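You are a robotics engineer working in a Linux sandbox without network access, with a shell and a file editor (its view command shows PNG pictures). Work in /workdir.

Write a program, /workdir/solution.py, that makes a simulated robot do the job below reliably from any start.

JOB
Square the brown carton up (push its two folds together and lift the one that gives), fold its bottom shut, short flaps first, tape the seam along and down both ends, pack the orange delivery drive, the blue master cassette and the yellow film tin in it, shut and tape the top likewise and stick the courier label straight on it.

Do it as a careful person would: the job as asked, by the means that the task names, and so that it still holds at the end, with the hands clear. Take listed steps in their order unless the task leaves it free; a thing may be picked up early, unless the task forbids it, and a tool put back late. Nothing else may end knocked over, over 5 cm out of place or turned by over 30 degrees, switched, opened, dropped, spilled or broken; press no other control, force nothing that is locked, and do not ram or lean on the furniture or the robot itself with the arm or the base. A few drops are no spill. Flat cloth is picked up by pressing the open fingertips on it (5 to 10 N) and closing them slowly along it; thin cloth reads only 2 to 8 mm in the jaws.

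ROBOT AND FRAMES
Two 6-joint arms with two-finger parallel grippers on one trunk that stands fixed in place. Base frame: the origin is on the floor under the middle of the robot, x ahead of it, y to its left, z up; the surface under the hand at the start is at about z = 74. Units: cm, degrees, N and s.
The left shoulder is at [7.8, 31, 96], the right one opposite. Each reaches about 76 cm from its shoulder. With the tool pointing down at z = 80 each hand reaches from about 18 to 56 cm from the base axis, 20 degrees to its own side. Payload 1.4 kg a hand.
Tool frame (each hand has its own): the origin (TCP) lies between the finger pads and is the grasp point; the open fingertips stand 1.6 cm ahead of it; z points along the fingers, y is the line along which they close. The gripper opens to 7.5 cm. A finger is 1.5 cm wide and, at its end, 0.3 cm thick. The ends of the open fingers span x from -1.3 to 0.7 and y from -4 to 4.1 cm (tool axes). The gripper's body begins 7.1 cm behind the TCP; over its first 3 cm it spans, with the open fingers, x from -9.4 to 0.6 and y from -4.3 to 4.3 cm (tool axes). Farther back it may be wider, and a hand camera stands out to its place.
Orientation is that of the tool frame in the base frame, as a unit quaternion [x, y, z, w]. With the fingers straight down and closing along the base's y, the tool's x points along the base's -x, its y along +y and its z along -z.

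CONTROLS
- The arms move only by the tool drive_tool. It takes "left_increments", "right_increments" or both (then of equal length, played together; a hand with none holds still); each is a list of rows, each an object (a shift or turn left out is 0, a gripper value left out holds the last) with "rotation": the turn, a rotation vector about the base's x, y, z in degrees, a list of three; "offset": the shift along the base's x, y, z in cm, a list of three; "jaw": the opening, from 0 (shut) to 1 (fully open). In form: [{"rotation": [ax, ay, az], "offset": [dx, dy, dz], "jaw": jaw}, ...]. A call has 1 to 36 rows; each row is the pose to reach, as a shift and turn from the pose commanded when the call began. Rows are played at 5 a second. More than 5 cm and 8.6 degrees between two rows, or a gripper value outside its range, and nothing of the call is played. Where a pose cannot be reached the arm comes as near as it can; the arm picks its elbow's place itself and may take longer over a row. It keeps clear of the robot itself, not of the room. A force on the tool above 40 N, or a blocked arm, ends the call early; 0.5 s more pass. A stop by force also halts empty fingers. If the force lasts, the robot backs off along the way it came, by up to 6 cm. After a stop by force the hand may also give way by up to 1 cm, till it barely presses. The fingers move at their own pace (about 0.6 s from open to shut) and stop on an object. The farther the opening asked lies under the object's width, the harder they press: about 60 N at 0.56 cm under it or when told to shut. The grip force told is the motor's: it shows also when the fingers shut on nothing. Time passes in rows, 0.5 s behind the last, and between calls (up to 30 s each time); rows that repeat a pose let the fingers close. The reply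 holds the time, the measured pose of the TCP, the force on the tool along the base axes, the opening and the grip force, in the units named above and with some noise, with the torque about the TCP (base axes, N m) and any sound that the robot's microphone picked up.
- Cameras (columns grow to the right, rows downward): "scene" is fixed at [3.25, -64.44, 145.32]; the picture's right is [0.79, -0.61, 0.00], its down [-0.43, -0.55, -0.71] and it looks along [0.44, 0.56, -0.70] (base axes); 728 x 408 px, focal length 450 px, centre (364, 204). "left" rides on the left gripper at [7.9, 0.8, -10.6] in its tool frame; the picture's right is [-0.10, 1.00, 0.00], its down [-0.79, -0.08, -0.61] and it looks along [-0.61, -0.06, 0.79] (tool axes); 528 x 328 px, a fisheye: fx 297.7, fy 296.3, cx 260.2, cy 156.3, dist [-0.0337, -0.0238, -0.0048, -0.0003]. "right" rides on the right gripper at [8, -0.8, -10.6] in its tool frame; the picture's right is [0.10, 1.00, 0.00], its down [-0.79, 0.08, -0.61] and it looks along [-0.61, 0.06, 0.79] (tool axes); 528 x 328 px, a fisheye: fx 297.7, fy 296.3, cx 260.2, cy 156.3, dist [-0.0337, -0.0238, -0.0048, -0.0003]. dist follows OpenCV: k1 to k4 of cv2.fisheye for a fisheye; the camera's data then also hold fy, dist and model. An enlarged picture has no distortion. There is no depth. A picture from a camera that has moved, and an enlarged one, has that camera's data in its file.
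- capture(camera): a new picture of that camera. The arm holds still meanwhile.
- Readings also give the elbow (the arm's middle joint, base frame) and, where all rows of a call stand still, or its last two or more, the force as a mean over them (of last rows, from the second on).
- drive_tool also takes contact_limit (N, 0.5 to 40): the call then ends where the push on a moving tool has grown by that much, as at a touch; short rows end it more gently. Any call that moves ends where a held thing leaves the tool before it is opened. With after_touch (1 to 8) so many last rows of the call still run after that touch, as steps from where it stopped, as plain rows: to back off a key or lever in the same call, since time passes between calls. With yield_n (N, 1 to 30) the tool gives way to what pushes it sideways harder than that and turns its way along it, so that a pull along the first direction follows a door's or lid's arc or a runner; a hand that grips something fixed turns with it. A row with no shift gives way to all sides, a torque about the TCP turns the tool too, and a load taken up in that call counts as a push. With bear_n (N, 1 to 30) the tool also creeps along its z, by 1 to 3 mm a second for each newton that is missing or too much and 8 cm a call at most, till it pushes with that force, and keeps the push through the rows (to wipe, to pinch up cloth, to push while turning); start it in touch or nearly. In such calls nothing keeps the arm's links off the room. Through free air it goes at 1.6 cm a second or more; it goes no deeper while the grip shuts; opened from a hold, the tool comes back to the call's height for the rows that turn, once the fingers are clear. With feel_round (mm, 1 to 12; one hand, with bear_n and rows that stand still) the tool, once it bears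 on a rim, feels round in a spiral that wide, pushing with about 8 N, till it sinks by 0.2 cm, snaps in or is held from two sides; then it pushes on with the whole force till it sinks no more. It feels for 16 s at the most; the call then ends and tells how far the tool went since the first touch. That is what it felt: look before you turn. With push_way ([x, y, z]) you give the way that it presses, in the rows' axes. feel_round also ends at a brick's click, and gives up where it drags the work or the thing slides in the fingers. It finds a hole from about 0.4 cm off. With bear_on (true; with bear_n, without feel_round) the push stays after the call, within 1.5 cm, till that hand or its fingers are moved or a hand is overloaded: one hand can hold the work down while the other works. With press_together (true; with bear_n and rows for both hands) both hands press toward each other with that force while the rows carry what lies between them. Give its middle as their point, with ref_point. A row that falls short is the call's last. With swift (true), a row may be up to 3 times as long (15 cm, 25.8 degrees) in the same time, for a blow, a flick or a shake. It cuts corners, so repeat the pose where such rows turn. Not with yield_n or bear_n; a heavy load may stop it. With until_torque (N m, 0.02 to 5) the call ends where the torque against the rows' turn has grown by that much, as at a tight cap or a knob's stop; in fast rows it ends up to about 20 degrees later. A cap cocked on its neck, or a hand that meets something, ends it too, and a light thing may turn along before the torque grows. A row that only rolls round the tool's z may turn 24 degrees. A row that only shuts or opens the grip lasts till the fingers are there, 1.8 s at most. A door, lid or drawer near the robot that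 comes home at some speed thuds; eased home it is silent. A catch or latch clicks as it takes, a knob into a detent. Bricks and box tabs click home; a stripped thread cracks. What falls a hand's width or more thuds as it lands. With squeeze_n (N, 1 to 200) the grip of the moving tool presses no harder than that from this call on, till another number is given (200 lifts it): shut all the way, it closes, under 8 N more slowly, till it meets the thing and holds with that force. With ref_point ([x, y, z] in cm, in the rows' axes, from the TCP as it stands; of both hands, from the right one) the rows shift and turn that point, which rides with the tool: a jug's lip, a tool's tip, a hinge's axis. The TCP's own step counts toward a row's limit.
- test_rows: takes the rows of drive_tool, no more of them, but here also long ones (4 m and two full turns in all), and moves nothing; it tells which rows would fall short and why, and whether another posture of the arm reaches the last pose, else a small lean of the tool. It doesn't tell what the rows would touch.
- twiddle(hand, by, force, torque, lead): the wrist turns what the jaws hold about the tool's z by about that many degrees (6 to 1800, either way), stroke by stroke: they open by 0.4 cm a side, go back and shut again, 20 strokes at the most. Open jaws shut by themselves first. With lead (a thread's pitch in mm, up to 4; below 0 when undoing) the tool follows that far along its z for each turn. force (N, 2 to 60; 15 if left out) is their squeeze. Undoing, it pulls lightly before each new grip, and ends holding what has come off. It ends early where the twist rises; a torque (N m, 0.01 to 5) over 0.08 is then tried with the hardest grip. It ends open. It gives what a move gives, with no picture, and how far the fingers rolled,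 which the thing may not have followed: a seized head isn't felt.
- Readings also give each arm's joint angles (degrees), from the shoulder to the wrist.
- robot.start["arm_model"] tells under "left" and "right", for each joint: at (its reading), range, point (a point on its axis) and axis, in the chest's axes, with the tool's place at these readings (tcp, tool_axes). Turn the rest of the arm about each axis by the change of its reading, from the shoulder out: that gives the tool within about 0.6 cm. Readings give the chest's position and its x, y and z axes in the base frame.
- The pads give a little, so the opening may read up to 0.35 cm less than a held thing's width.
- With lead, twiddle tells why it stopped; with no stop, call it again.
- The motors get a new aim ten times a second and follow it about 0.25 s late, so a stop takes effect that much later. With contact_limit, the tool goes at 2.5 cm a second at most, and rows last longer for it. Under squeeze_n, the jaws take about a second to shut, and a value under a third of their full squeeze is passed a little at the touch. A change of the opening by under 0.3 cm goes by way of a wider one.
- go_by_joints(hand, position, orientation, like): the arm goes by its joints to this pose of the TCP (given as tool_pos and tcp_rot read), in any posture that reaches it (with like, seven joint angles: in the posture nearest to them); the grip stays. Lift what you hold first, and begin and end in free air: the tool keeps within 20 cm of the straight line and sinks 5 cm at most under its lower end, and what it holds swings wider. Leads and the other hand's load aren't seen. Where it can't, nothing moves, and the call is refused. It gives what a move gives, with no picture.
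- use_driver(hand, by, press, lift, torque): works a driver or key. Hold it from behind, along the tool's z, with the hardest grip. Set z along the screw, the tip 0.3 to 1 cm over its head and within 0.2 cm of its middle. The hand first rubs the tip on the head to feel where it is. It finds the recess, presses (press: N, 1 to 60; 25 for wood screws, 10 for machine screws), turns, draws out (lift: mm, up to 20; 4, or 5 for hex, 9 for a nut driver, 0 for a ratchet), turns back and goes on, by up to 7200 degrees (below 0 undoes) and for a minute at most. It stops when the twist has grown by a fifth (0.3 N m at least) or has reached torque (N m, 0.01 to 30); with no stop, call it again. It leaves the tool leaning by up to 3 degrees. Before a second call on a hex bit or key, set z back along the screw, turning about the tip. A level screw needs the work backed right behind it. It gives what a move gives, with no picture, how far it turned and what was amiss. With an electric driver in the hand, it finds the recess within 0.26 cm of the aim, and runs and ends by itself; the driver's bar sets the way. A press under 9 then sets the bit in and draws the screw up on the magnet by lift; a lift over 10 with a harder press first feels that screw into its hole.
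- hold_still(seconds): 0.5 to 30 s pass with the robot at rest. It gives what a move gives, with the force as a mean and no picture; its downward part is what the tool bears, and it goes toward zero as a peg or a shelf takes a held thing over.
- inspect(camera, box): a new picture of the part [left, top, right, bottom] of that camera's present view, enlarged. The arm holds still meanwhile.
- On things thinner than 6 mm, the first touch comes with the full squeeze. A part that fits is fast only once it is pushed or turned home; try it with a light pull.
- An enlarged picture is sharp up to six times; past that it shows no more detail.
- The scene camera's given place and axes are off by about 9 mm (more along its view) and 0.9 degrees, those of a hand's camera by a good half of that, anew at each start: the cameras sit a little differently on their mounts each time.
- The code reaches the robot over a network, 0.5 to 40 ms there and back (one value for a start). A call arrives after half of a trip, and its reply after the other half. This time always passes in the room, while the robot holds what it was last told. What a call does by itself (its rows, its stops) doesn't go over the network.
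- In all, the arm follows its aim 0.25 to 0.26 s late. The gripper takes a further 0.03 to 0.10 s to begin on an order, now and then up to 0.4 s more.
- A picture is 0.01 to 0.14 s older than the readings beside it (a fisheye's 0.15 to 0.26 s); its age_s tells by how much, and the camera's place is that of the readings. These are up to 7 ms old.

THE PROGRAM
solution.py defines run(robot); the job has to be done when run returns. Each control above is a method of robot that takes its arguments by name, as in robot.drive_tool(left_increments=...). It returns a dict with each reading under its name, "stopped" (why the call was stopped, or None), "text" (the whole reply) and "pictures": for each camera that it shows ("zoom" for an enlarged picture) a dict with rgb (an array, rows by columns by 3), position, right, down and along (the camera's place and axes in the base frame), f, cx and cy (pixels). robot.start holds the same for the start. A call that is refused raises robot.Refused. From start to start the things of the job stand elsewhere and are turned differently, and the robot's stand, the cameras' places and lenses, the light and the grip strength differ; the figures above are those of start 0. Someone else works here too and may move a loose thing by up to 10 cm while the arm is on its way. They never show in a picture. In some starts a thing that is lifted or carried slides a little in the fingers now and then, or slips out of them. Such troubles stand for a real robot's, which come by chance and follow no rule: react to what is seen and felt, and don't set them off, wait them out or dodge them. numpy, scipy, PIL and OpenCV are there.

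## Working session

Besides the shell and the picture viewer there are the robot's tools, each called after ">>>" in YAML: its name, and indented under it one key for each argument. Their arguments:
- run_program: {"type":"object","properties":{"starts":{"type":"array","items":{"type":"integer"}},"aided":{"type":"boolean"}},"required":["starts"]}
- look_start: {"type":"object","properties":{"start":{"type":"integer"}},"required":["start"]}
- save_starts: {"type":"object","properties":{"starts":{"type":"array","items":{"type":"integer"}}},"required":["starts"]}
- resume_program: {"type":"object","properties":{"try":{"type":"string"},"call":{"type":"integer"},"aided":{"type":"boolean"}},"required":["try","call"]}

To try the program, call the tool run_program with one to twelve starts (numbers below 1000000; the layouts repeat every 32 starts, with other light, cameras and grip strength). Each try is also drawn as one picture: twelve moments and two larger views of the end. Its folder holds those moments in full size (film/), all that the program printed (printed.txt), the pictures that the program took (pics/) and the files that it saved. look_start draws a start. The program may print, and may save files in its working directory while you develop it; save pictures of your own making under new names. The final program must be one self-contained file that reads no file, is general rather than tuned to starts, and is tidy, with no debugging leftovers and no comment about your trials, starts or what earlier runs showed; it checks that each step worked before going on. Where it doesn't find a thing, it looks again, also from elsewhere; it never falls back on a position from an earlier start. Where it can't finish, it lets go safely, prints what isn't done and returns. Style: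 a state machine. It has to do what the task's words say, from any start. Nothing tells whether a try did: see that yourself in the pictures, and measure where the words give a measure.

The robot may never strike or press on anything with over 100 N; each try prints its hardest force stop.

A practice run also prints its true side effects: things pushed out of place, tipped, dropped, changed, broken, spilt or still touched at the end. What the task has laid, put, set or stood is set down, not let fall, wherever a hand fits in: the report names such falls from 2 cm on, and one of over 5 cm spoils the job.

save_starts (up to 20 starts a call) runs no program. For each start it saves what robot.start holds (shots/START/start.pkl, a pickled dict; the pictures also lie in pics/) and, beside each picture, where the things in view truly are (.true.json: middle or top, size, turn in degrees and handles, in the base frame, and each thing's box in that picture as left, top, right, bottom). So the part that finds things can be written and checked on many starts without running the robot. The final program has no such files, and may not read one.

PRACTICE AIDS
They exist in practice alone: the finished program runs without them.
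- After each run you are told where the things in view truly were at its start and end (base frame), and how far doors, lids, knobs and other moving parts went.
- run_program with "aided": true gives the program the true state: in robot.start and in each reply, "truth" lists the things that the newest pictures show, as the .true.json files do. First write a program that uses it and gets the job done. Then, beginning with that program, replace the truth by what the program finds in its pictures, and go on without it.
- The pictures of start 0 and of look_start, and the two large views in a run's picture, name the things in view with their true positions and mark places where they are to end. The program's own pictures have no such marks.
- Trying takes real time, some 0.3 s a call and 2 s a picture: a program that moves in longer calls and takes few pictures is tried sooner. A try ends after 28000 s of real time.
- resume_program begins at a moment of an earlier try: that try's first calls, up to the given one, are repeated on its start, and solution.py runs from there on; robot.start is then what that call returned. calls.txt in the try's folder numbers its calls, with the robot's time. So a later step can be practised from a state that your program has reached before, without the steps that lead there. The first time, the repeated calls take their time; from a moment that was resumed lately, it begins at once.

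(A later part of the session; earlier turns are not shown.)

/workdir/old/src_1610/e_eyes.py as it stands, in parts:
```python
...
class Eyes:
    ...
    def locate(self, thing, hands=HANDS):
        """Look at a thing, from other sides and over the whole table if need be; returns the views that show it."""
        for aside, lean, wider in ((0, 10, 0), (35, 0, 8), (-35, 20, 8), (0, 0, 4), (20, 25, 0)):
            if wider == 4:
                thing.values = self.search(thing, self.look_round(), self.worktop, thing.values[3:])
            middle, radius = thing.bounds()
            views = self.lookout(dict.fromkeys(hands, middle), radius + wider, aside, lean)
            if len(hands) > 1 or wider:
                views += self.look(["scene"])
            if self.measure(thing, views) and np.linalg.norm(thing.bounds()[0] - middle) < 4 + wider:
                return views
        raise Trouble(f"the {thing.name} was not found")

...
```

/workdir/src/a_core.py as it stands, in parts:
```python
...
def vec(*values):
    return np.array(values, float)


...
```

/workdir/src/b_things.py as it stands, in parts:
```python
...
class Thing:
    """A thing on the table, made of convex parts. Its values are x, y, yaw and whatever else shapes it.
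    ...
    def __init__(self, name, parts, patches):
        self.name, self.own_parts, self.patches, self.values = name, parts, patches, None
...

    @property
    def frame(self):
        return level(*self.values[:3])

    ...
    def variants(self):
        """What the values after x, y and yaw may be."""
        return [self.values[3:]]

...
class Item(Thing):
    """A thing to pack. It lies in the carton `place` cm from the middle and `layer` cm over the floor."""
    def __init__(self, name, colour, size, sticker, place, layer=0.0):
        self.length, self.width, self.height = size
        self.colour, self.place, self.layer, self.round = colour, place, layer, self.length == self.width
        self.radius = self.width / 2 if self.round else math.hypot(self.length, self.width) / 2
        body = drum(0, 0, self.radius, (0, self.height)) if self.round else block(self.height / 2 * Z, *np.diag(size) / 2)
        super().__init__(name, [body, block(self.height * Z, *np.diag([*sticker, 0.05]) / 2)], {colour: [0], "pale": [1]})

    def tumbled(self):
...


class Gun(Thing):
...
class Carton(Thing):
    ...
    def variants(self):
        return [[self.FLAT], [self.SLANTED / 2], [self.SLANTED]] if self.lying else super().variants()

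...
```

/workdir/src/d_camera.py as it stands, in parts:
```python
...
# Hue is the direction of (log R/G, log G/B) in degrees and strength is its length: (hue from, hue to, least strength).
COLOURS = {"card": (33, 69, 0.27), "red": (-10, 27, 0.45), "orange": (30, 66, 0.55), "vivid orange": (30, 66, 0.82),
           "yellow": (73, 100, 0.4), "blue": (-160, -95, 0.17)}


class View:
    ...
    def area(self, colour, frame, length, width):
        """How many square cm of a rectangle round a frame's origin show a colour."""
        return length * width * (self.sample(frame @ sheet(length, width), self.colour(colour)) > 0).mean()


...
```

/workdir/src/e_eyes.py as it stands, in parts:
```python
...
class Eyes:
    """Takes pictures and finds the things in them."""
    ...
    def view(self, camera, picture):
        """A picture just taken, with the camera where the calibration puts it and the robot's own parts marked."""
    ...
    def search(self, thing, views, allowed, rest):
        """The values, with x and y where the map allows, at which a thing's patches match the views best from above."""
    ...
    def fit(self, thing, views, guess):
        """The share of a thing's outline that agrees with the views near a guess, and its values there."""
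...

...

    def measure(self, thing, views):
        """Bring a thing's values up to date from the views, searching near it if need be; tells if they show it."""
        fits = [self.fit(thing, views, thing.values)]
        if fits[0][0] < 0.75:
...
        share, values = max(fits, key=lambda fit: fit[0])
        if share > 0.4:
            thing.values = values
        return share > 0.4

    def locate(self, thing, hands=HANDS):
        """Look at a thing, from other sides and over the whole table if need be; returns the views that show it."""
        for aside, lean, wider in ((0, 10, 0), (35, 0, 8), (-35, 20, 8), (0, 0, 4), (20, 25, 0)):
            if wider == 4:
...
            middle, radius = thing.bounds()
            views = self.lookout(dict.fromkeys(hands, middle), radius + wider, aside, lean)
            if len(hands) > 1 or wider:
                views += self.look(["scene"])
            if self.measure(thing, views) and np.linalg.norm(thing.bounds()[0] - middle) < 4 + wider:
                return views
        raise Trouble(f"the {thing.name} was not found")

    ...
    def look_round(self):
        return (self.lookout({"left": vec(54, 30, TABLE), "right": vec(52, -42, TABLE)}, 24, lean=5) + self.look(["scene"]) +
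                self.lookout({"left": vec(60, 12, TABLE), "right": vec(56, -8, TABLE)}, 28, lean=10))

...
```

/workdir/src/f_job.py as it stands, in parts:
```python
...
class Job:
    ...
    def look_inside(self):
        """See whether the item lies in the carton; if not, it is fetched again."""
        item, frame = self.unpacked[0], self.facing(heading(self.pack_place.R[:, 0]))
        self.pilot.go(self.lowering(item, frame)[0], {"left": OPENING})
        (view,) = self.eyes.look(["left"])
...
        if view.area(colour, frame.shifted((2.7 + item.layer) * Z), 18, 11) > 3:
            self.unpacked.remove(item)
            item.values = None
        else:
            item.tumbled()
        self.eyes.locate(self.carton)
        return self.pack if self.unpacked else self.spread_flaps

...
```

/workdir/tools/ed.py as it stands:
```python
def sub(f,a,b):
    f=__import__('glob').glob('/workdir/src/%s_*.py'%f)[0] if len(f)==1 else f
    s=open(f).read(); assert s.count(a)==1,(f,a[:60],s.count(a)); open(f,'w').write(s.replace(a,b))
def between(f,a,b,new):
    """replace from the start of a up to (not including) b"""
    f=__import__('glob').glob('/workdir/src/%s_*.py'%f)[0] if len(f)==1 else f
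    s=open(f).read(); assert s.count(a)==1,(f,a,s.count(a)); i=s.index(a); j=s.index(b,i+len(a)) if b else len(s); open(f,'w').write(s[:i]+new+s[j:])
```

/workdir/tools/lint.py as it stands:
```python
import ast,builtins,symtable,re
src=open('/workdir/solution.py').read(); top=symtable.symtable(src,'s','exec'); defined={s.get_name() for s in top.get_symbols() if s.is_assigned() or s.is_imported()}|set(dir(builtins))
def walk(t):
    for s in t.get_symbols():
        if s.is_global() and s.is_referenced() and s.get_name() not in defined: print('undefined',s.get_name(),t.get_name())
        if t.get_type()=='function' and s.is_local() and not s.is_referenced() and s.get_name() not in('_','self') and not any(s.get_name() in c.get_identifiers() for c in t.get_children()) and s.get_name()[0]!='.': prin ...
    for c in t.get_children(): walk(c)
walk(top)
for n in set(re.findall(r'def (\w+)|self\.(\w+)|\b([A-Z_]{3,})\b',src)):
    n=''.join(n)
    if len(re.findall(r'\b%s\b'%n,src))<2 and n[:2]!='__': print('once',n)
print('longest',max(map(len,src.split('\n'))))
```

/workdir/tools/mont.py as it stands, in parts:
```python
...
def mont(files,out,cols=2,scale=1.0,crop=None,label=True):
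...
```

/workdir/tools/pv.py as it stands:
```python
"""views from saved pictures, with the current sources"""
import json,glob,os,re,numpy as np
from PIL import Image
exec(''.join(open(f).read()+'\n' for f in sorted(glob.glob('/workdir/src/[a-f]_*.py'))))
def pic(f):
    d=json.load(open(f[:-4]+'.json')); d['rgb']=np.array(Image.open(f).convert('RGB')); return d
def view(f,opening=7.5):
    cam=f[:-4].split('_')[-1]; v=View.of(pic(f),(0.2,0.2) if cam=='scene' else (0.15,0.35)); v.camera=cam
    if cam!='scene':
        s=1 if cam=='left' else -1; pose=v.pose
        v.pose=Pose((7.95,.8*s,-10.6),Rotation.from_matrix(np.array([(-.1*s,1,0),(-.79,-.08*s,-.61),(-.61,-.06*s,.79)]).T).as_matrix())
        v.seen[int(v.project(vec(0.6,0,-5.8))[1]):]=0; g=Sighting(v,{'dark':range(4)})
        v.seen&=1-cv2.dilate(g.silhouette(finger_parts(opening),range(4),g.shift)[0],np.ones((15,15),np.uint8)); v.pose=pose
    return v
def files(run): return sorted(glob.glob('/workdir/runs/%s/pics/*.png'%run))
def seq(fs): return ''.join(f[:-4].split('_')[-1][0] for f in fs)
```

View /workdir/tmp/m.png

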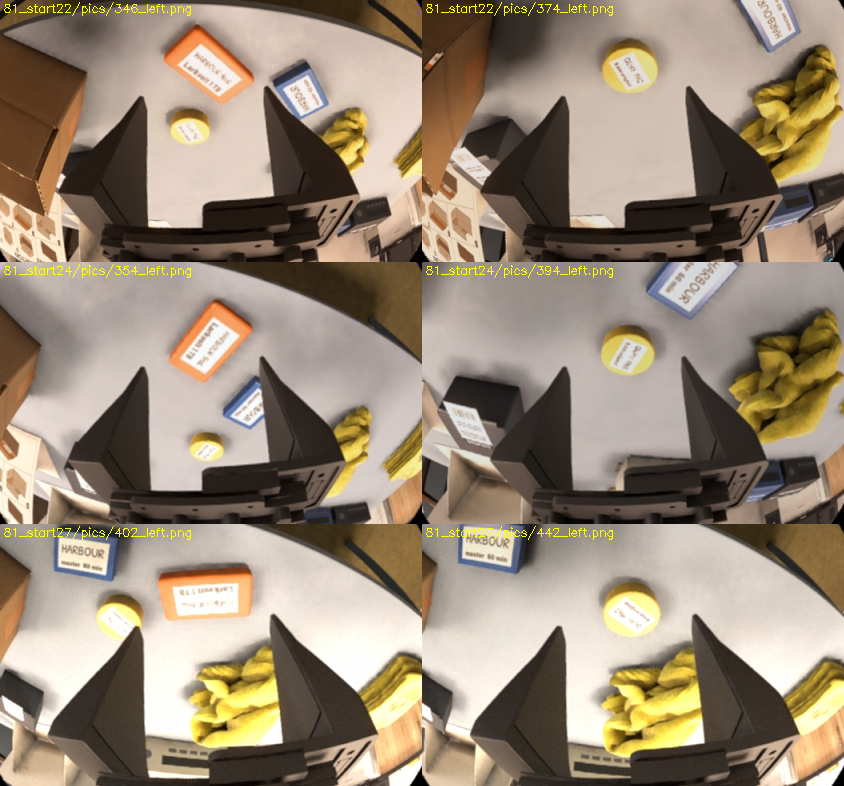

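```bash
cd /workdir && cp old/src_1610/b_things.py old/src_1610/d_camera.py old/src_1610/e_eyes.py src/ && python3 - <<'E'
import sys; sys.path.insert(0,'tools')
from ed import *
sub('d','''"yellow": (73, 100, 0.4),
           "blue"''','''"vivid orange": (30, 66, 0.82),
           "yellow": (73, 100, 0.4), "blue"''')
sub('b','''self.patches, self.values = name, parts, patches, None
''','''self.patches, self.values = name, parts, patches, None
        self.guises = [self]  # what it may look like
''')
sub('b','''{colour: [0], "pale": [1]})

''','''{colour: [0], "pale": [1]})

    def tumbled(self):
        """From now on it may lie with its sticker down."""
        self.guises = [self, Thing(self.name, self.own_parts, {self.colour: [0]})]

''')
between('e','    def measure(self, thing, views','        if share > 0.4:','''    def seek(self, thing, views, allowed):
        """Fits at the places where the searches for a thing, in each of its guises and variants, end."""
        return [self.fit(guise, views, self.search(guise, views, allowed, rest)) for guise in thing.guises for rest in thing.variants()]

    def measure(self, thing, views):
        """Bring a thing's values up to date from the views, searching near it if need be; tells if they show it."""
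        fits = [self.fit(thing, views, thing.values)]
        if fits[0][0] < 0.75:
            fits += self.seek(thing, views, np.linalg.norm(self.MAP - thing.frame.p, axis=-1) < 14)
        share, values = max(fits, key=lambda fit: fit[0])
''')
sub('e',"thing.values = self.search(thing, self.look_round(), self.worktop, thing.values[3:])","_, thing.values = max(self.seek(thing, self.look_round(), self.worktop), key=lambda fit: fit[0])")
sub('f','''        if view.area(item.colour, frame''','''        colour = "vivid orange" if item.colour == "orange" else item.colour  # the card round it is a dull orange
        if view.area(colour, frame''')
E
cat > tmp/li4.py <<'E'
import sys; sys.path.insert(0,'tools')
from pv import *
E=Eyes(None,None)
it=Item("master cassette", "blue", (7.5, 5.2, 1.7), (6.0, 3.6), 0.5, layer=2.1); it.tumbled()
for n in '471 474 479'.split():
    it.values=vec(49,36,0); print(n,E.measure(it,[view('runs/081_start26/pics/%s_left.png'%n)]),it.values)
vs=[view('runs/081_start26/pics/%s.png'%n) for n in '485_left 486_right 488_scene 492_left 493_right'.split()]
print(E.seek(it,vs,(E.MAP[...,0]<80)&(E.MAP[...,0]>28)&(E.MAP[...,1]<40)&(E.MAP[...,1]>-55)))
far=[];near=[]
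for r in sorted(glob.glob('runs/081_*')):
    fs=files(r[5:]); s=seq(fs)
    for m in re.finditer('rlllrsrl',s): far.append(fs[m.start()+6]); near.append(fs[m.start()+7])
os.system('python3 tools/mont.py tmp/m.png %s -c 5 -s .5'%' '.join(far)); os.system('python3 tools/mont.py tmp/m2.png %s -c 5 -s .5'%' '.join(near))
E
python3 tmp/li4.py; python3 tools/build.py exp/a2.py -r=4 && python3 tools/lint.py | grep -v unused; python3 tools/rrun.py exp/r1.py -q 4 | tail -3 | cut -c1-500; cat exp/a2.py
```

```text
471 True [ 49.00530348  26.6404592  163.30532349]
474 True [ 48.92772665  25.9553772  162.75970438]
479 True [ 48.11844473  26.48852548 164.74332384]
[(np.float32(0.09187279), array([ 54.48566723,  24.60036847, 164.74865856])), (np.float32(0.37478578), array([ 48.01064224,  26.43341258, 162.98612714]))]
once LACK
once INTER_NEAREST
once ROOM
once REFUSED
once inspect_ends
once BORDER_CONSTANT
longest 314
4 ! done t572 n357
# whole job with real vision; logs errors against the truth (if aided)
import functools, builtins
def instrument(job,s):
    E=job.eyes; aided=bool(s.T); inner=E.measure; fit=E.fit; F=[]
    def f(*a): r=fit(*a); F.append(r); return r
    def measure(t,views,*a):
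        F.clear(); ok=inner(t,views,*a); sh,v=max(F,key=lambda r:r[0]); e=0*v
        if aided:
            try: e=v-true_values(s.T,s.fresh,t); e[2]=wrap(e[2],180)*(t.name!='film tin')
            except Exception: pass
        if not ok or sh<.5 or (abs(e)>vec(2.5,1.5,5,6,15)[:len(e)]).any(): log('  #%d see %s %s %.2f err %s'%(s.n,t.name.split()[-1],'' if ok else 'NO',sh,f1(e)))
        print(s.n,t.name,'%.2f'%sh,f1(e),file=open('shares.txt','a'))
        return ok
    E.measure,E.fit=measure,f
    sight=Taper.sight
    def logged(self,*views):
        before=self.lid; sight(self,*views); log('  #%d sight shift %.1f roller'%(s.n,(before.inv()@self.lid.p)[1]),f1(self.roller())); aided and status(job,'  ')
    Taper.sight=logged; roll=Taper.roll; U=[]
    Taper.roll=lambda *a,**k:(lambda r:(U.append('.x'[r]),r)[1])(roll(*a,**k))
    for nm,w in (('up_far_end','on the far end'),('begin_seam','on the flaps'),('finish_seam','along the seam'),('down_near_end','on the near end')):
        setattr(Taper,nm,lambda t,g=getattr(Taper,nm),w=w:(U.clear(),g(t),log('  #%d'%s.n,w,''.join(U)))[1])
    fl=E.find_label; E.find_label=lambda *a:(lambda r:(log('  #%d label %.2f skew %.1f'%(s.n,*r)),r)[1])(fl(*a))
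    tc=E.tape_contrast; E.tape_contrast=lambda *a:(lambda r:(log('  #%d contrast'%s.n,' '.join('--' if np.isnan(x) else '%.0f'%(100*x) for x in r)),r)[1])(tc(*a))
    ar=View.area; View.area=lambda v,c,*a:(lambda r:(print(s.n,'area',c,'%.1f'%r,file=open('shares.txt','a')),r)[1])(ar(v,c,*a))
    pu=job.arms.push
    def push(*a):
        import sys; r=pu(*a)
        if sys._getframe(1).f_code.co_name=='feel': print(s.n,'feel',f1(r),file=open('shares.txt','a'))
        return r
    job.arms.push=push; lg=job.arms.lag
    job.arms.lag=lambda:(lambda r:(print(s.n,'lag %.1f'%r,file=open('shares.txt','a')),r)[1])(lg())
    globals()['print']=lambda *a,**k: builtins.print(*a,**k) if 'file' in k else (log('!! #%d'%s.n,*a),aided and ':' in str(a[0]) and 'Not done' not in a[0] and status(job,'  '))
    def wrapstate(name):
        g=getattr(job,name)
        @functools.wraps(g)
        def state():
            t0=time.process_time(); nxt=g()
            if aided: status(job,'== %s'%name)
            else: log('#%d t%.0f == %s'%(s.n,job.arms.reading['t'],name))
            snapshot(job,nxt and nxt.__name__); s.save()
            if name=='plan': log('  front %.0f flat'%E.front,f1(job.flat_place.p[:2],0),'tape',f1(job.tape_place.p[:2],0),'%.0f'%heading(job.tape_place.R[:,0]),'pack',f1(job.pack_place.p[:2],0),'%.0f'%heading(job.pack_place.R[:,0]))
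            if name=='look_inside' and aided and not job.unpacked:
                B,_=true_box(s.T,s.fresh); log('  ',[f1(B.inv()@s.T[TRUE_NAME[t.name]]['centre'])+' t%.0f'%s.T[TRUE_NAME[t.name]]['tilt'] for t in job.items if t not in job.unpacked])
            if name in OPT.get('v','').split(','): snap(s,job.carton.bounds()[0],18)
            return None if name==OPT.get('u') else nxt
        setattr(job,name,state)
    for n in STATES: 
        if hasattr(job,n): wrapstate(n)
    if 'r' in OPT:
        left=[int(OPT['r'])]; rec=job.recover
        def recover(*a):
            left[0]-=1
            if left[0]<0: snap(s,job.carton.bounds()[0],25); return False
            return rec(*a)
        job.recover=recover
STATES='survey turn_gun plan clear lay_out square_up widen stand_up true_up spread_flaps short_flaps long_flaps take_gun tape lay_gun_down check_tape turn_over pack look_inside take_label stick_label check_label tidy'.split()
def main(s):
    job=Job(s); instrument(job,s); trace_moves(job,OPT.get('t','').split(','))
    if s.saved: name=restore(job,s.saved); job.survey=getattr(job,OPT.get('s') or name)
    job.run(); log('cpu %.0f'%time.process_time())
```

View /workdir/tmp/m.png

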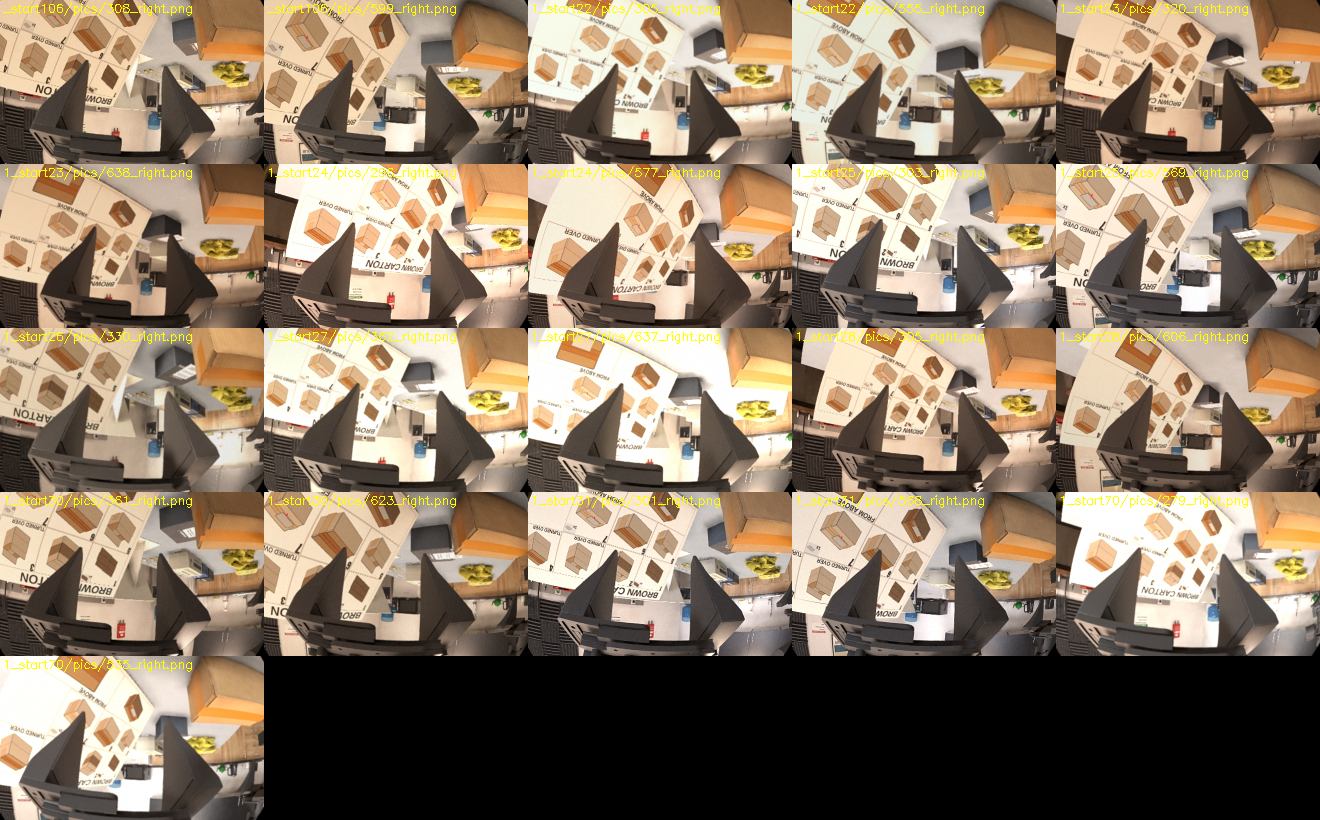

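>>> run_program:
  starts: [54,55,56,57,58,59,60,61,62,63,29,26]
  aided: true

```text
start 54: the program ran to its end; ended at 813 s after 575 calls; force stops 0; side effects: none; picture: runs/082_start54/film.png
truly, at the start (base frame, cm): orange delivery drive middle [41.0, 3.9, 75.0], turned 10.0 degrees; brown carton inside top [42.3, -13.7, 80.8], turned -102.0 degrees; blue master cassette middle [41.8, 20.2, 74.8], turned -176.0 degrees; yellow film tin middle [52.6, 3.0, 75.0], turned -7.0 degrees; courier label middle [61.6, 10.3, 81.5], turned -73.0 degrees; brown carton front bottom flap middle [38.5, -12.9, 74.2], turned to 0.0 degrees (shut 90.0, open 0.0); brown carton left bottom flap middle [39.6, -9.5, 74.8], turned to 0.0 degrees (shut 90.0, open 0.0); brown carton back bottom flap middle [35.7, -25.6, 75.0], turned to 0.0 degrees (shut 90.0, open 0.0); brown carton left wall middle [47.2, -11.2, 74.8], turned to 2.0 degrees (shut 90.0, open 0.0); brown carton back wall middle [43.7, -27.3, 75.0], turned to 178.0 degrees (shut 90.0, open 0.0); brown carton right wall middle [42.9, -30.8, 74.4], turned to 2.0 degrees (shut 90.0, open 0.0); brown carton left top flap middle [54.8, -12.8, 74.8], turned to 0.0 degrees (shut 90.0, open 0.0); brown carton front top flap middle [54.4, -16.4, 74.2], turned to 0.0 degrees (shut 90.0, open 0.0); brown carton back top flap middle [51.6, -29.0, 75.0], turned to 0.0 degrees (shut 90.0, open 0.0); label feeder middle [64.7, 11.3, 77.7], turned -73.0 degrees
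truly, at the end (base frame, cm): brown carton middle [41.1, -10.4, 79.0], turned 156.0 degrees; courier label middle [44.7, -4.4, 84.0], turned -112.0 degrees; red tape gun middle [54.1, -43.9, 76.9], turned -3.0 degrees; brown carton front top flap middle [42.4, -7.4, 83.8], turned to 90.3 degrees (shut 90.0, open 0.0); brown carton right top flap middle [37.4, -1.5, 83.4], turned to 89.9 degrees (shut 90.0, open 0.0); yellow t-shirt middle [57.8, 56.3, 77.2], its own corners (two of the hem, then the upper outer ends) [[55.4, 53.6, 74.1], [56.4, 59.4, 74.1], [54.9, 65.4, 74.1], [62.4, 51.6, 74.1]], the middle of its top edge [59.0, 58.0, 79.8], 20% lying open; brown carton front bottom flap middle [42.4, -7.4, 74.2], turned to 90.0 degrees (shut 90.0, open 0.0); brown carton left wall middle [53.0, -8.4, 79.0], turned to 89.1 degrees (shut 90.0, open 0.0); brown carton back top flap middle [45.0, -1.2, 83.8], turned to 90.3 degrees (shut 90.0, open 0.0); brown carton right wall middle [34.4, -0.2, 79.0], turned to 89.1 degrees (shut 90.0, open 0.0); brown carton back wall middle [46.3, 1.9, 79.0], turned to 90.9 degrees (shut 90.0, open 0.0); label feeder middle [64.8, 11.2, 77.7], turned -73.0 degrees
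truly, parts that move: brown carton front bottom flap turns from 90 (shut) to 0 (open) degrees: 0 at the start, -2 to 90.6 on the way, 90 at the end; brown carton left bottom flap turns from 90 (shut) to 0 (open) degrees: 0 at the start, 0 to 158.7 on the way, 89.7 at the end; brown carton back bottom flap turns from 90 (shut) to 0 (open) degrees: 0 at the start, -1 to 90.6 on the way, 90 at the end; brown carton left wall turns from 90 (shut) to 0 (open) degrees: 2 at the start, 2 to 112.5 on the way, 89.1 at the end; brown carton back wall turns from 90 (shut) to 0 (open) degrees: 178 at the start, 67.5 to 178 on the way, 90.9 at the end; brown carton right wall turns from 90 (shut) to 0 (open) degrees: 2 at the start, 2 to 112.5 on the way, 89.1 at the end; brown carton left top flap turns from 90 (shut) to 0 (open) degrees: 0 at the start, 0 to 156.7 on the way, 89.9 at the end; brown carton front top flap turns from 90 (shut) to 0 (open) degrees: 0 at the start, -1.5 to 90.4 on the way, 90.3 at the end

start 55: the program ran to its end; ended at 851 s after 612 calls; force stops 0; side effects: none; picture: runs/082_start55/film.png
truly, at the start (base frame, cm): brown carton middle [50.3, -8.2, 74.2], turned -62.0 degrees; orange delivery drive middle [49.5, 12.3, 75.0], turned -140.0 degrees; brown carton inside top [46.6, -10.2, 80.8], turned -62.0 degrees; blue master cassette middle [50.9, 27.2, 74.8], turned 61.0 degrees; yellow film tin middle [63.3, 18.5, 75.0], turned 38.0 degrees; courier label middle [74.8, 17.0, 81.5], turned -81.0 degrees; brown carton left bottom flap middle [41.8, -8.8, 74.8], turned to 0.0 degrees (shut 90.0, open 0.0); brown carton front bottom flap middle [43.1, -12.1, 74.2], turned to 0.0 degrees (shut 90.0, open 0.0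); brown carton left wall middle [48.6, -5.1, 74.8], turned to 2.0 degrees (shut 90.0, open 0.0); brown carton back bottom flap middle [49.3, -23.5, 75.0], turned to 0.0 degrees (shut 90.0, open 0.0); yellow t-shirt middle [62.8, 61.3, 77.2], its own corners (two of the hem, then the upper outer ends) [[60.4, 58.6, 74.1], [61.4, 64.4, 74.1], [59.9, 70.4, 74.1], [67.4, 56.6, 74.1]], the middle of its top edge [64.0, 63.0, 79.8], 20% lying open; brown carton left top flap middle [55.4, -1.5, 74.8], turned to 0.0 degrees (shut 90.0, open 0.0); brown carton right bottom flap middle [51.3, -26.4, 74.4], turned to -0.0 degrees (shut 90.0, open 0.0); brown carton front top flap middle [57.4, -4.4, 74.2], turned to 0.0 degrees (shut 90.0, open 0.0); brown carton back wall middle [56.5, -19.7, 75.0], turned to 178.0 degrees (shut 90.0, open 0.0)
truly, at the end (base frame, cm): brown carton middle [42.8, -8.4, 79.0], turned 154.0 degrees; courier label middle [46.2, -2.3, 84.0], turned -116.0 degrees; red tape gun middle [57.6, -39.8, 76.9], turned -3.0 degrees; brown carton front top flap middle [44.2, -5.4, 83.8], turned to 90.3 degrees (shut 90.0, open 0.0); brown carton right top flap middle [39.4, 0.7, 83.4], turned to 89.9 degrees (shut 90.0, open 0.0); brown carton right wall middle [36.4, 2.1, 79.0], turned to 89.1 degrees (shut 90.0, open 0.0); brown carton back wall middle [48.3, 3.8, 79.0], turned to 90.9 degrees (shut 90.0, open 0.0); brown carton back top flap middle [46.9, 0.8, 83.8], turned to 90.3 degrees (shut 90.0, open 0.0); brown carton front bottom flap middle [44.2, -5.4, 74.2], turned to 90.0 degrees (shut 90.0, open 0.0); brown carton left wall middle [54.7, -6.7, 79.0], turned to 89.1 degrees (shut 90.0, open 0.0); yellow t-shirt middle [62.8, 61.3, 77.2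], its own corners (two of the hem, then the upper outer ends) [[60.4, 58.6, 74.1], [61.4, 64.4, 74.1], [59.9, 70.4, 74.1], [67.4, 56.6, 74.1]], the middle of its top edge [64.0, 63.0, 79.8], 20% lying open
truly, parts that move: brown carton left bottom flap turns from 90 (shut) to 0 (open) degrees: 0 at the start, 0 to 160.1 on the way, 89.7 at the end; brown carton front bottom flap turns from 90 (shut) to 0 (open) degrees: 0 at the start, -2.5 to 90.4 on the way, 90 at the end; brown carton left wall turns from 90 (shut) to 0 (open) degrees: 2 at the start, 2 to 111.9 on the way, 89.1 at the end; brown carton back bottom flap turns from 90 (shut) to 0 (open) degrees: 0 at the start, -1.4 to 90.4 on the way, 90 at the end; brown carton left top flap turns from 90 (shut) to 0 (open) degrees: 0 at the start, 0 to 157.7 on the way, 89.9 at the end; brown carton right bottom flap turns from 90 (shut) to 0 (open) degrees: -0 at the start, -0 to 159.1 on the way, 89.9 at the end; brown carton front top flap turns from 90 (shut) to 0 (open) degrees: 0 at the start, -1.5 to 90.4 on the way, 90.3 at the end; brown carton back wall turns from 90 (shut) to 0 (open) degrees: 178 at the start, 68.1 to 178 on the way, 90.9 at the end

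start 56: the program ran to its end; ended at 901 s after 665 calls; force stops 0; side effects: none; picture: runs/082_start56/film.png
truly, at the start (base frame, cm): brown carton middle [37.9, -4.3, 74.2], turned -99.0 degrees; orange delivery drive middle [32.3, 31.7, 75.0], turned -48.0 degrees; brown carton inside top [33.7, -3.6, 80.8], turned -99.0 degrees; blue master cassette middle [38.2, 15.9, 74.8], turned -71.0 degrees; yellow film tin middle [50.0, 13.3, 75.0], turned -53.0 degrees; courier label middle [60.8, 24.4, 81.5], turned -90.0 degrees; brown carton front bottom flap middle [29.9, -3.0, 74.2], turned to 0.0 degrees (shut 90.0, open 0.0); brown carton back bottom flap middle [27.8, -15.8, 75.0], turned to 0.0 degrees (shut 90.0, open 0.0); brown carton left bottom flap middle [30.8, 0.4, 74.8], turned to 0.0 degrees (shut 90.0, open 0.0); brown carton back wall middle [35.8, -17.1, 75.0], turned to 178.0 degrees (shut 90.0, open 0.0); brown carton left wall middle [38.4, -0.8, 74.8], turned to 2.0 degrees (shut 90.0, open 0.0); brown carton right wall middle [35.2, -20.6, 74.4], turned to 2.0 degrees (shut 90.0, open 0.0); brown carton front top flap middle [45.9, -5.6, 74.2], turned to 0.0 degrees (shut 90.0, open 0.0); brown carton left top flap middle [46.1, -2.1, 74.8], turned to 0.0 degrees (shut 90.0, open 0.0); brown carton back top flap middle [43.8, -18.4, 75.0], turned to 0.0 degrees (shut 90.0, open 0.0); label feeder middle [64.0, 24.4, 77.7], turned -90.0 degrees
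truly, at the end (base frame, cm): brown carton middle [41.5, -9.9, 79.0], turned 153.0 degrees; courier label middle [44.7, -4.2, 84.0], turned -116.0 degrees; red tape gun middle [44.0, -37.0, 76.9], turned 0.0 degrees; brown carton front top flap middle [43.0, -6.9, 83.8], turned to 90.3 degrees (shut 90.0, open 0.0); brown carton right top flap middle [38.1, -0.5, 83.4], turned to 91.0 degrees (shut 90.0, open 0.0); brown carton left wall middle [53.3, -8.3, 79.0], turned to 87.0 degrees (shut 90.0, open 0.0); label feeder middle [64.0, 24.4, 77.7], turned -90.0 degrees; yellow t-shirt middle [47.8, 66.3, 77.2], its own corners (two of the hem, then the upper outer ends) [[45.4, 63.6, 74.1], [46.4, 69.4, 74.1], [44.9, 75.4, 74.1], [52.4, 61.6, 74.1]], the middle of its top edge [49.0, 68.0, 79.8], 20% lying open; brown carton back top flap middle [45.4, -0.6, 83.8], turned to 90.3 degrees (shut 90.0, open 0.0); brown carton right wall middle [35.1, 0.8, 79.0], turned to 87.0 degrees (shut 90.0, open 0.0); brown carton back wall middle [46.9, 2.4, 79.0], turned to 93.0 degrees (shut 90.0, open 0.0)
truly, parts that move: brown carton front bottom flap turns from 90 (shut) to 0 (open) degrees: 0 at the start, -2.7 to 90.6 on the way, 90 at the end; brown carton back bottom flap turns from 90 (shut) to 0 (open) degrees: 0 at the start, -1.8 to 90.6 on the way, 90 at the end; brown carton left bottom flap turns from 90 (shut) to 0 (open) degrees: 0 at the start, 0 to 158.2 on the way, 89.8 at the end; brown carton back wall turns from 90 (shut) to 0 (open) degrees: 178 at the start, 66.7 to 178 on the way, 93 at the end; brown carton left wall turns from 90 (shut) to 0 (open) degrees: 2 at the start, 2 to 113.3 on the way, 87 at the end; brown carton right wall turns from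 90 (shut) to 0 (open) degrees: 2 at the start, 2 to 113.3 on the way, 87 at the end; brown carton front top flap turns from 90 (shut) to 0 (open) degrees: 0 at the start, -1.5 to 90.4 on the way, 90.3 at the end; brown carton left top flap turns from 90 (shut) to 0 (open) degrees: 0 at the start, 0 to 157.4 on the way, 90 at the end

start 57: the program ran to its end; ended at 819 s after 583 calls; force stops 0; side effects: none; picture: runs/082_start57/film.png
truly, at the start (base frame, cm): brown carton middle [40.7, -15.2, 74.2], turned -114.0 degrees; orange delivery drive middle [35.6, 14.0, 75.0], turned 77.0 degrees; brown carton inside top [36.8, -13.5, 80.8], turned -114.0 degrees; blue master cassette middle [45.5, 14.1, 74.8], turned -80.0 degrees; yellow film tin middle [44.2, 3.1, 75.0], turned 170.0 degrees; courier label middle [57.2, 10.2, 81.5], turned -71.0 degrees; brown carton left bottom flap middle [35.1, -8.8, 74.8], turned to 0.0 degrees (shut 90.0, open 0.0); brown carton front bottom flap middle [33.3, -11.8, 74.2], turned to 0.0 degrees (shut 90.0, open 0.0); brown carton back bottom flap middle [27.9, -23.6, 75.0], turned to 0.0 degrees (shut 90.0, open 0.0); brown carton left wall middle [42.1, -12.0, 74.8], turned to 2.0 degrees (shut 90.0, open 0.0); brown carton back wall middle [35.3, -27.0, 75.0], turned to 178.0 degrees (shut 90.0, open 0.0); brown carton right bottom flap middle [26.8, -27.0, 74.4], turned to -0.0 degrees (shut 90.0, open 0.0); brown carton right wall middle [33.8, -30.2, 74.4], turned to 2.0 degrees (shut 90.0, open 0.0); brown carton left top flap middle [49.2, -15.2, 74.8], turned to 0.0 degrees (shut 90.0, open 0.0); brown carton front top flap middle [48.1, -18.6, 74.2], turned to 0.0 degrees (shut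 90.0, open 0.0); brown carton back top flap middle [42.7, -30.4, 75.0], turned to 0.0 degrees (shut 90.0, open 0.0)
truly, at the end (base frame, cm): brown carton middle [41.2, -10.4, 79.0], turned 154.0 degrees; courier label middle [44.7, -4.3, 84.0], turned -114.0 degrees; red tape gun middle [45.8, -46.7, 76.9], turned 2.0 degrees; brown carton front top flap middle [42.7, -7.4, 83.8], turned to 90.3 degrees (shut 90.0, open 0.0); yellow t-shirt middle [52.8, 56.2, 77.1], its own corners (two of the hem, then the upper outer ends) [[50.4, 53.6, 74.2], [51.4, 59.4, 74.1], [49.9, 65.4, 74.1], [57.4, 51.6, 74.1]], the middle of its top edge [54.0, 57.9, 79.8], 20% lying open; brown carton front bottom flap middle [42.7, -7.4, 74.2], turned to 90.0 degrees (shut 90.0, open 0.0); brown carton right top flap middle [37.7, -1.1, 83.3], turned to 91.4 degrees (shut 90.0, open 0.0); brown carton left wall middle [53.0, -8.7, 79.0], turned to 87.0 degrees (shut 90.0, open 0.0); brown carton back top flap middle [45.0, -1.1, 83.8], turned to 90.3 degrees (shut 90.0, open 0.0); brown carton right wall middle [34.7, 0.3, 79.0], turned to 87.0 degrees (shut 90.0, open 0.0); brown carton back wall middle [46.5, 1.9, 79.0], turned to 93.0 degrees (shut 90.0, open 0.0); label feeder middle [60.3, 11.3, 77.7], turned -71.0 degrees; carton leaflet middle [74.5, -26.5, 87.3], turned -87.0 degrees
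truly, parts that move: brown carton left bottom flap turns from 90 (shut) to 0 (open) degrees: 0 at the start, 0 to 159.7 on the way, 89.8 at the end; brown carton front bottom flap turns from 90 (shut) to 0 (open) degrees: 0 at the start, -1.5 to 90.7 on the way, 90 at the end; brown carton back bottom flap turns from 90 (shut) to 0 (open) degrees: 0 at the start, -1.6 to 90.8 on the way, 90.1 at the end; brown carton left wall turns from 90 (shut) to 0 (open) degrees: 2 at the start, 2 to 111.9 on the way, 87 at the end; brown carton back wall turns from 90 (shut) to 0 (open) degrees: 178 at the start, 68.1 to 178 on the way, 93 at the end; brown carton right bottom flap turns from 90 (shut) to 0 (open) degrees: -0 at the start, -0 to 157.5 on the way, 89.7 at the end; brown carton right wall turns from 90 (shut) to 0 (open) degrees: 2 at the start, 2 to 111.9 on the way, 87 at the end; brown carton left top flap turns from 90 (shut) to 0 (open) degrees: 0 at the start, 0 to 158.1 on the way, 89.9 at the end

start 58: the program ran to its end; ended at 813 s after 621 calls; force stops 1, the hardest at 43 N; side effects: bt shirt was pushed out of place; picture: runs/082_start58/film.png
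truly, at the start (base frame, cm): brown carton middle [49.8, -23.1, 74.2], turned -79.0 degrees; orange delivery drive middle [36.8, 9.5, 75.0], turned -60.0 degrees; brown carton inside top [45.7, -23.9, 80.8], turned -79.0 degrees; blue master cassette middle [42.1, -2.0, 74.8], turned -179.0 degrees; yellow film tin middle [51.8, 7.8, 75.0], turned 96.0 degrees; courier label middle [63.2, 5.7, 81.5], turned -66.0 degrees; brown carton left bottom flap middle [41.5, -21.1, 74.8], turned to 0.0 degrees (shut 90.0, open 0.0); yellow t-shirt middle [52.8, 46.3, 77.2], its own corners (two of the hem, then the upper outer ends) [[50.4, 43.6, 74.1], [51.4, 49.4, 74.1], [49.9, 55.4, 74.1], [57.4, 41.6, 74.1]], the middle of its top edge [54.0, 48.0, 79.8], 20% lying open; brown carton front bottom flap middle [41.8, -24.6, 74.2], turned to 0.0 degrees (shut 90.0, open 0.0); brown carton left wall middle [49.1, -19.7, 74.8], turned to 2.0 degrees (shut 90.0, open 0.0); brown carton back bottom flap middle [44.3, -37.4, 75.0], turned to 0.0 degrees (shut 90.0, open 0.0); brown carton left top flap middle [56.7, -18.2, 74.8], turned to 0.0 degrees (shut 90.0, open 0.0); brown carton front top flap middle [57.8, -21.6, 74.2], turned to 0.0 degrees (shut 90.0, open 0.0); brown carton back wall middle [52.3, -35.9, 75.0], turned to 178.0 degrees (shut 90.0, open 0.0); brown carton back top flap middle [60.3, -34.3, 75.0], turned to 0.0 degrees (shut 90.0, open 0.0)
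truly, at the end (base frame, cm): brown carton middle [30.4, 4.5, 79.0], turned 56.0 degrees; orange delivery drive middle [37.3, 45.5, 75.0], turned -42.0 degrees; courier label middle [63.2, 5.7, 81.5], turned -66.0 degrees; brown carton left top flap middle [30.4, -7.3, 86.7], turned to 0.5 degrees (shut 90.0, open 0.0); brown carton front top flap middle [30.5, 4.5, 87.1], turned to 1.9 degrees (shut 90.0, open 0.0); brown carton back top flap middle [41.9, -2.4, 87.1], turned to -0.6 degrees (shut 90.0, open 0.0); brown carton right top flap middle [41.8, 9.5, 86.7], turned to 0.4 degrees (shut 90.0, open 0.0); brown carton left wall middle [30.4, -7.4, 79.0], turned to 87.0 degrees (shut 90.0, open 0.0); brown carton back wall middle [41.8, -2.4, 79.0], turned to 93.0 degrees (shut 90.0, open 0.0); brown carton right wall middle [41.9, 9.5, 79.0], turned to 87.0 degrees (shut 90.0, open 0.0); brown carton front bottom flap middle [33.2, 2.7, 74.2], turned to 90.4 degrees (shut 90.0, open 0.0); brown carton right bottom flap middle [40.1, 6.7, 74.9], turned to 95.0 degrees (shut 90.0, open 0.0); brown carton back bottom flap middle [39.1, -0.5, 74.2], turned to 90.1 degrees (shut 90.0, open 0.0); yellow t-shirt middle [49.4, 11.3, 76.8], its own corners (two of the hem, then the upper outer ends) [[47.1, 1.9, 76.5], [41.9, 11.5, 74.2], [48.3, 26.9, 74.1], [48.1, 3.3, 74.1]], the middle of its top edge [51.6, 20.2, 75.8], 24% lying open
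truly, parts that move: brown carton left bottom flap turns from 90 (shut) to 0 (open) degrees: 0 at the start, 0 to 159.1 on the way, 91.1 at the end; brown carton front bottom flap turns from 90 (shut) to 0 (open) degrees: 0 at the start, -2.7 to 90.6 on the way, 90.4 at the end; brown carton left wall turns from 90 (shut) to 0 (open) degrees: 2 at the start, 2 to 112 on the way, 87 at the end; brown carton back bottom flap turns from 90 (shut) to 0 (open) degrees: 0 at the start, -2.3 to 90.7 on the way, 90.1 at the end; brown carton left top flap turns from 90 (shut) to 0 (open) degrees: 0 at the start, 0 to 0.6 on the way, 0.5 at the end; brown carton front top flap turns from 90 (shut) to 0 (open) degrees: 0 at the start, 0 to 5.4 on the way, 1.9 at the end; brown carton back wall turns from 90 (shut) to 0 (open) degrees: 178 at the start, 68 to 178 on the way, 93 at the end; brown carton back top flap turns from 90 (shut) to 0 (open) degrees: 0 at the start, -1 to 1.9 on the way, -0.6 at the end

start 59: the program ran to its end; ended at 153 s after 135 calls; force stops 4, the hardest at 40 N; side effects: none; picture: runs/082_start59/film.png
truly, at the start (base frame, cm): brown carton middle [45.3, -11.0, 74.2], turned -86.0 degrees; orange delivery drive middle [44.4, 7.1, 75.0], turned -75.0 degrees; brown carton inside top [41.1, -11.3, 80.8], turned -86.0 degrees; blue master cassette middle [57.3, 5.3, 74.8], turned 113.0 degrees; yellow film tin middle [55.7, 22.7, 75.0], turned -143.0 degrees; courier label middle [77.0, 11.0, 81.5], turned -114.0 degrees; brown carton left bottom flap middle [37.3, -8.1, 74.8], turned to 0.0 degrees (shut 90.0, open 0.0); brown carton front bottom flap middle [37.2, -11.6, 74.2], turned to 0.0 degrees (shut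 90.0, open 0.0); brown carton back bottom flap middle [38.2, -24.6, 75.0], turned to 0.0 degrees (shut 90.0, open 0.0); brown carton left wall middle [45.1, -7.5, 74.8], turned to 2.0 degrees (shut 90.0, open 0.0); brown carton right bottom flap middle [38.9, -28.1, 74.4], turned to -0.0 degrees (shut 90.0, open 0.0); brown carton back wall middle [46.3, -24.0, 75.0], turned to 178.0 degrees (shut 90.0, open 0.0); brown carton right wall middle [46.6, -27.5, 74.4], turned to 2.0 degrees (shut 90.0, open 0.0); brown carton left top flap middle [52.8, -6.9, 74.8], turned to 0.0 degrees (shut 90.0, open 0.0); brown carton front top flap middle [53.4, -10.4, 74.2], turned to 0.0 degrees (shut 90.0, open 0.0); brown carton back top flap middle [54.4, -23.3, 75.0], turned to 0.0 degrees (shut 90.0, open 0.0)
truly, at the end (base frame, cm): orange delivery drive middle [47.0, 45.7, 75.0], turned -68.0 degrees; brown carton inside top [41.1, -11.3, 80.8], turned -86.0 degrees; blue master cassette middle [62.5, 6.4, 74.8], turned 42.0 degrees; yellow film tin middle [51.4, 36.1, 75.0], turned -127.0 degrees; courier label middle [77.0, 11.0, 81.5], turned -114.0 degrees; brown carton left top flap middle [52.8, -6.9, 74.8], turned to 0.0 degrees (shut 90.0, open 0.0); brown carton left wall middle [45.1, -7.5, 74.8], turned to 2.0 degrees (shut 90.0, open 0.0); brown carton front top flap middle [53.4, -10.4, 74.2], turned to 0.0 degrees (shut 90.0, open 0.0); label feeder middle [80.0, 9.7, 77.7], turned -114.0 degrees; brown carton left bottom flap middle [37.3, -8.1, 74.8], turned to 0.0 degrees (shut 90.0, open 0.0); brown carton right bottom flap middle [38.9, -28.1, 74.4], turned to -0.0 degrees (shut 90.0, open 0.0); brown carton back bottom flap middle [38.2, -24.6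, 75.0], turned to 0.0 degrees (shut 90.0, open 0.0); brown carton right wall middle [46.6, -27.5, 74.4], turned to 2.0 degrees (shut 90.0, open 0.0); brown carton front bottom flap middle [37.2, -11.6, 74.2], turned to 0.0 degrees (shut 90.0, open 0.0); brown carton back wall middle [46.3, -24.0, 75.0], turned to 178.0 degrees (shut 90.0, open 0.0); brown carton right top flap middle [54.3, -26.9, 74.4], turned to -0.0 degrees (shut 90.0, open 0.0)
truly, parts that move: brown carton left bottom flap turns from 90 (shut) to 0 (open) degrees: 0 at the start, 0 to 0 on the way, 0 at the end; brown carton front bottom flap turns from 90 (shut) to 0 (open) degrees: 0 at the start, 0 to 0 on the way, 0 at the end; brown carton back bottom flap turns from 90 (shut) to 0 (open) degrees: 0 at the start, 0 to 0 on the way, 0 at the end; brown carton left wall turns from 90 (shut) to 0 (open) degrees: 2 at the start, 2 to 2 on the way, 2 at the end; brown carton right bottom flap turns from 90 (shut) to 0 (open) degrees: -0 at the start, -0 to -0 on the way, -0 at the end; brown carton back wall turns from 90 (shut) to 0 (open) degrees: 178 at the start, 178 to 178 on the way, 178 at the end; brown carton right wall turns from 90 (shut) to 0 (open) degrees: 2 at the start, 2 to 2 on the way, 2 at the end; brown carton left top flap turns from 90 (shut) to 0 (open) degrees: 0 at the start, 0 to 0 on the way, 0 at the end

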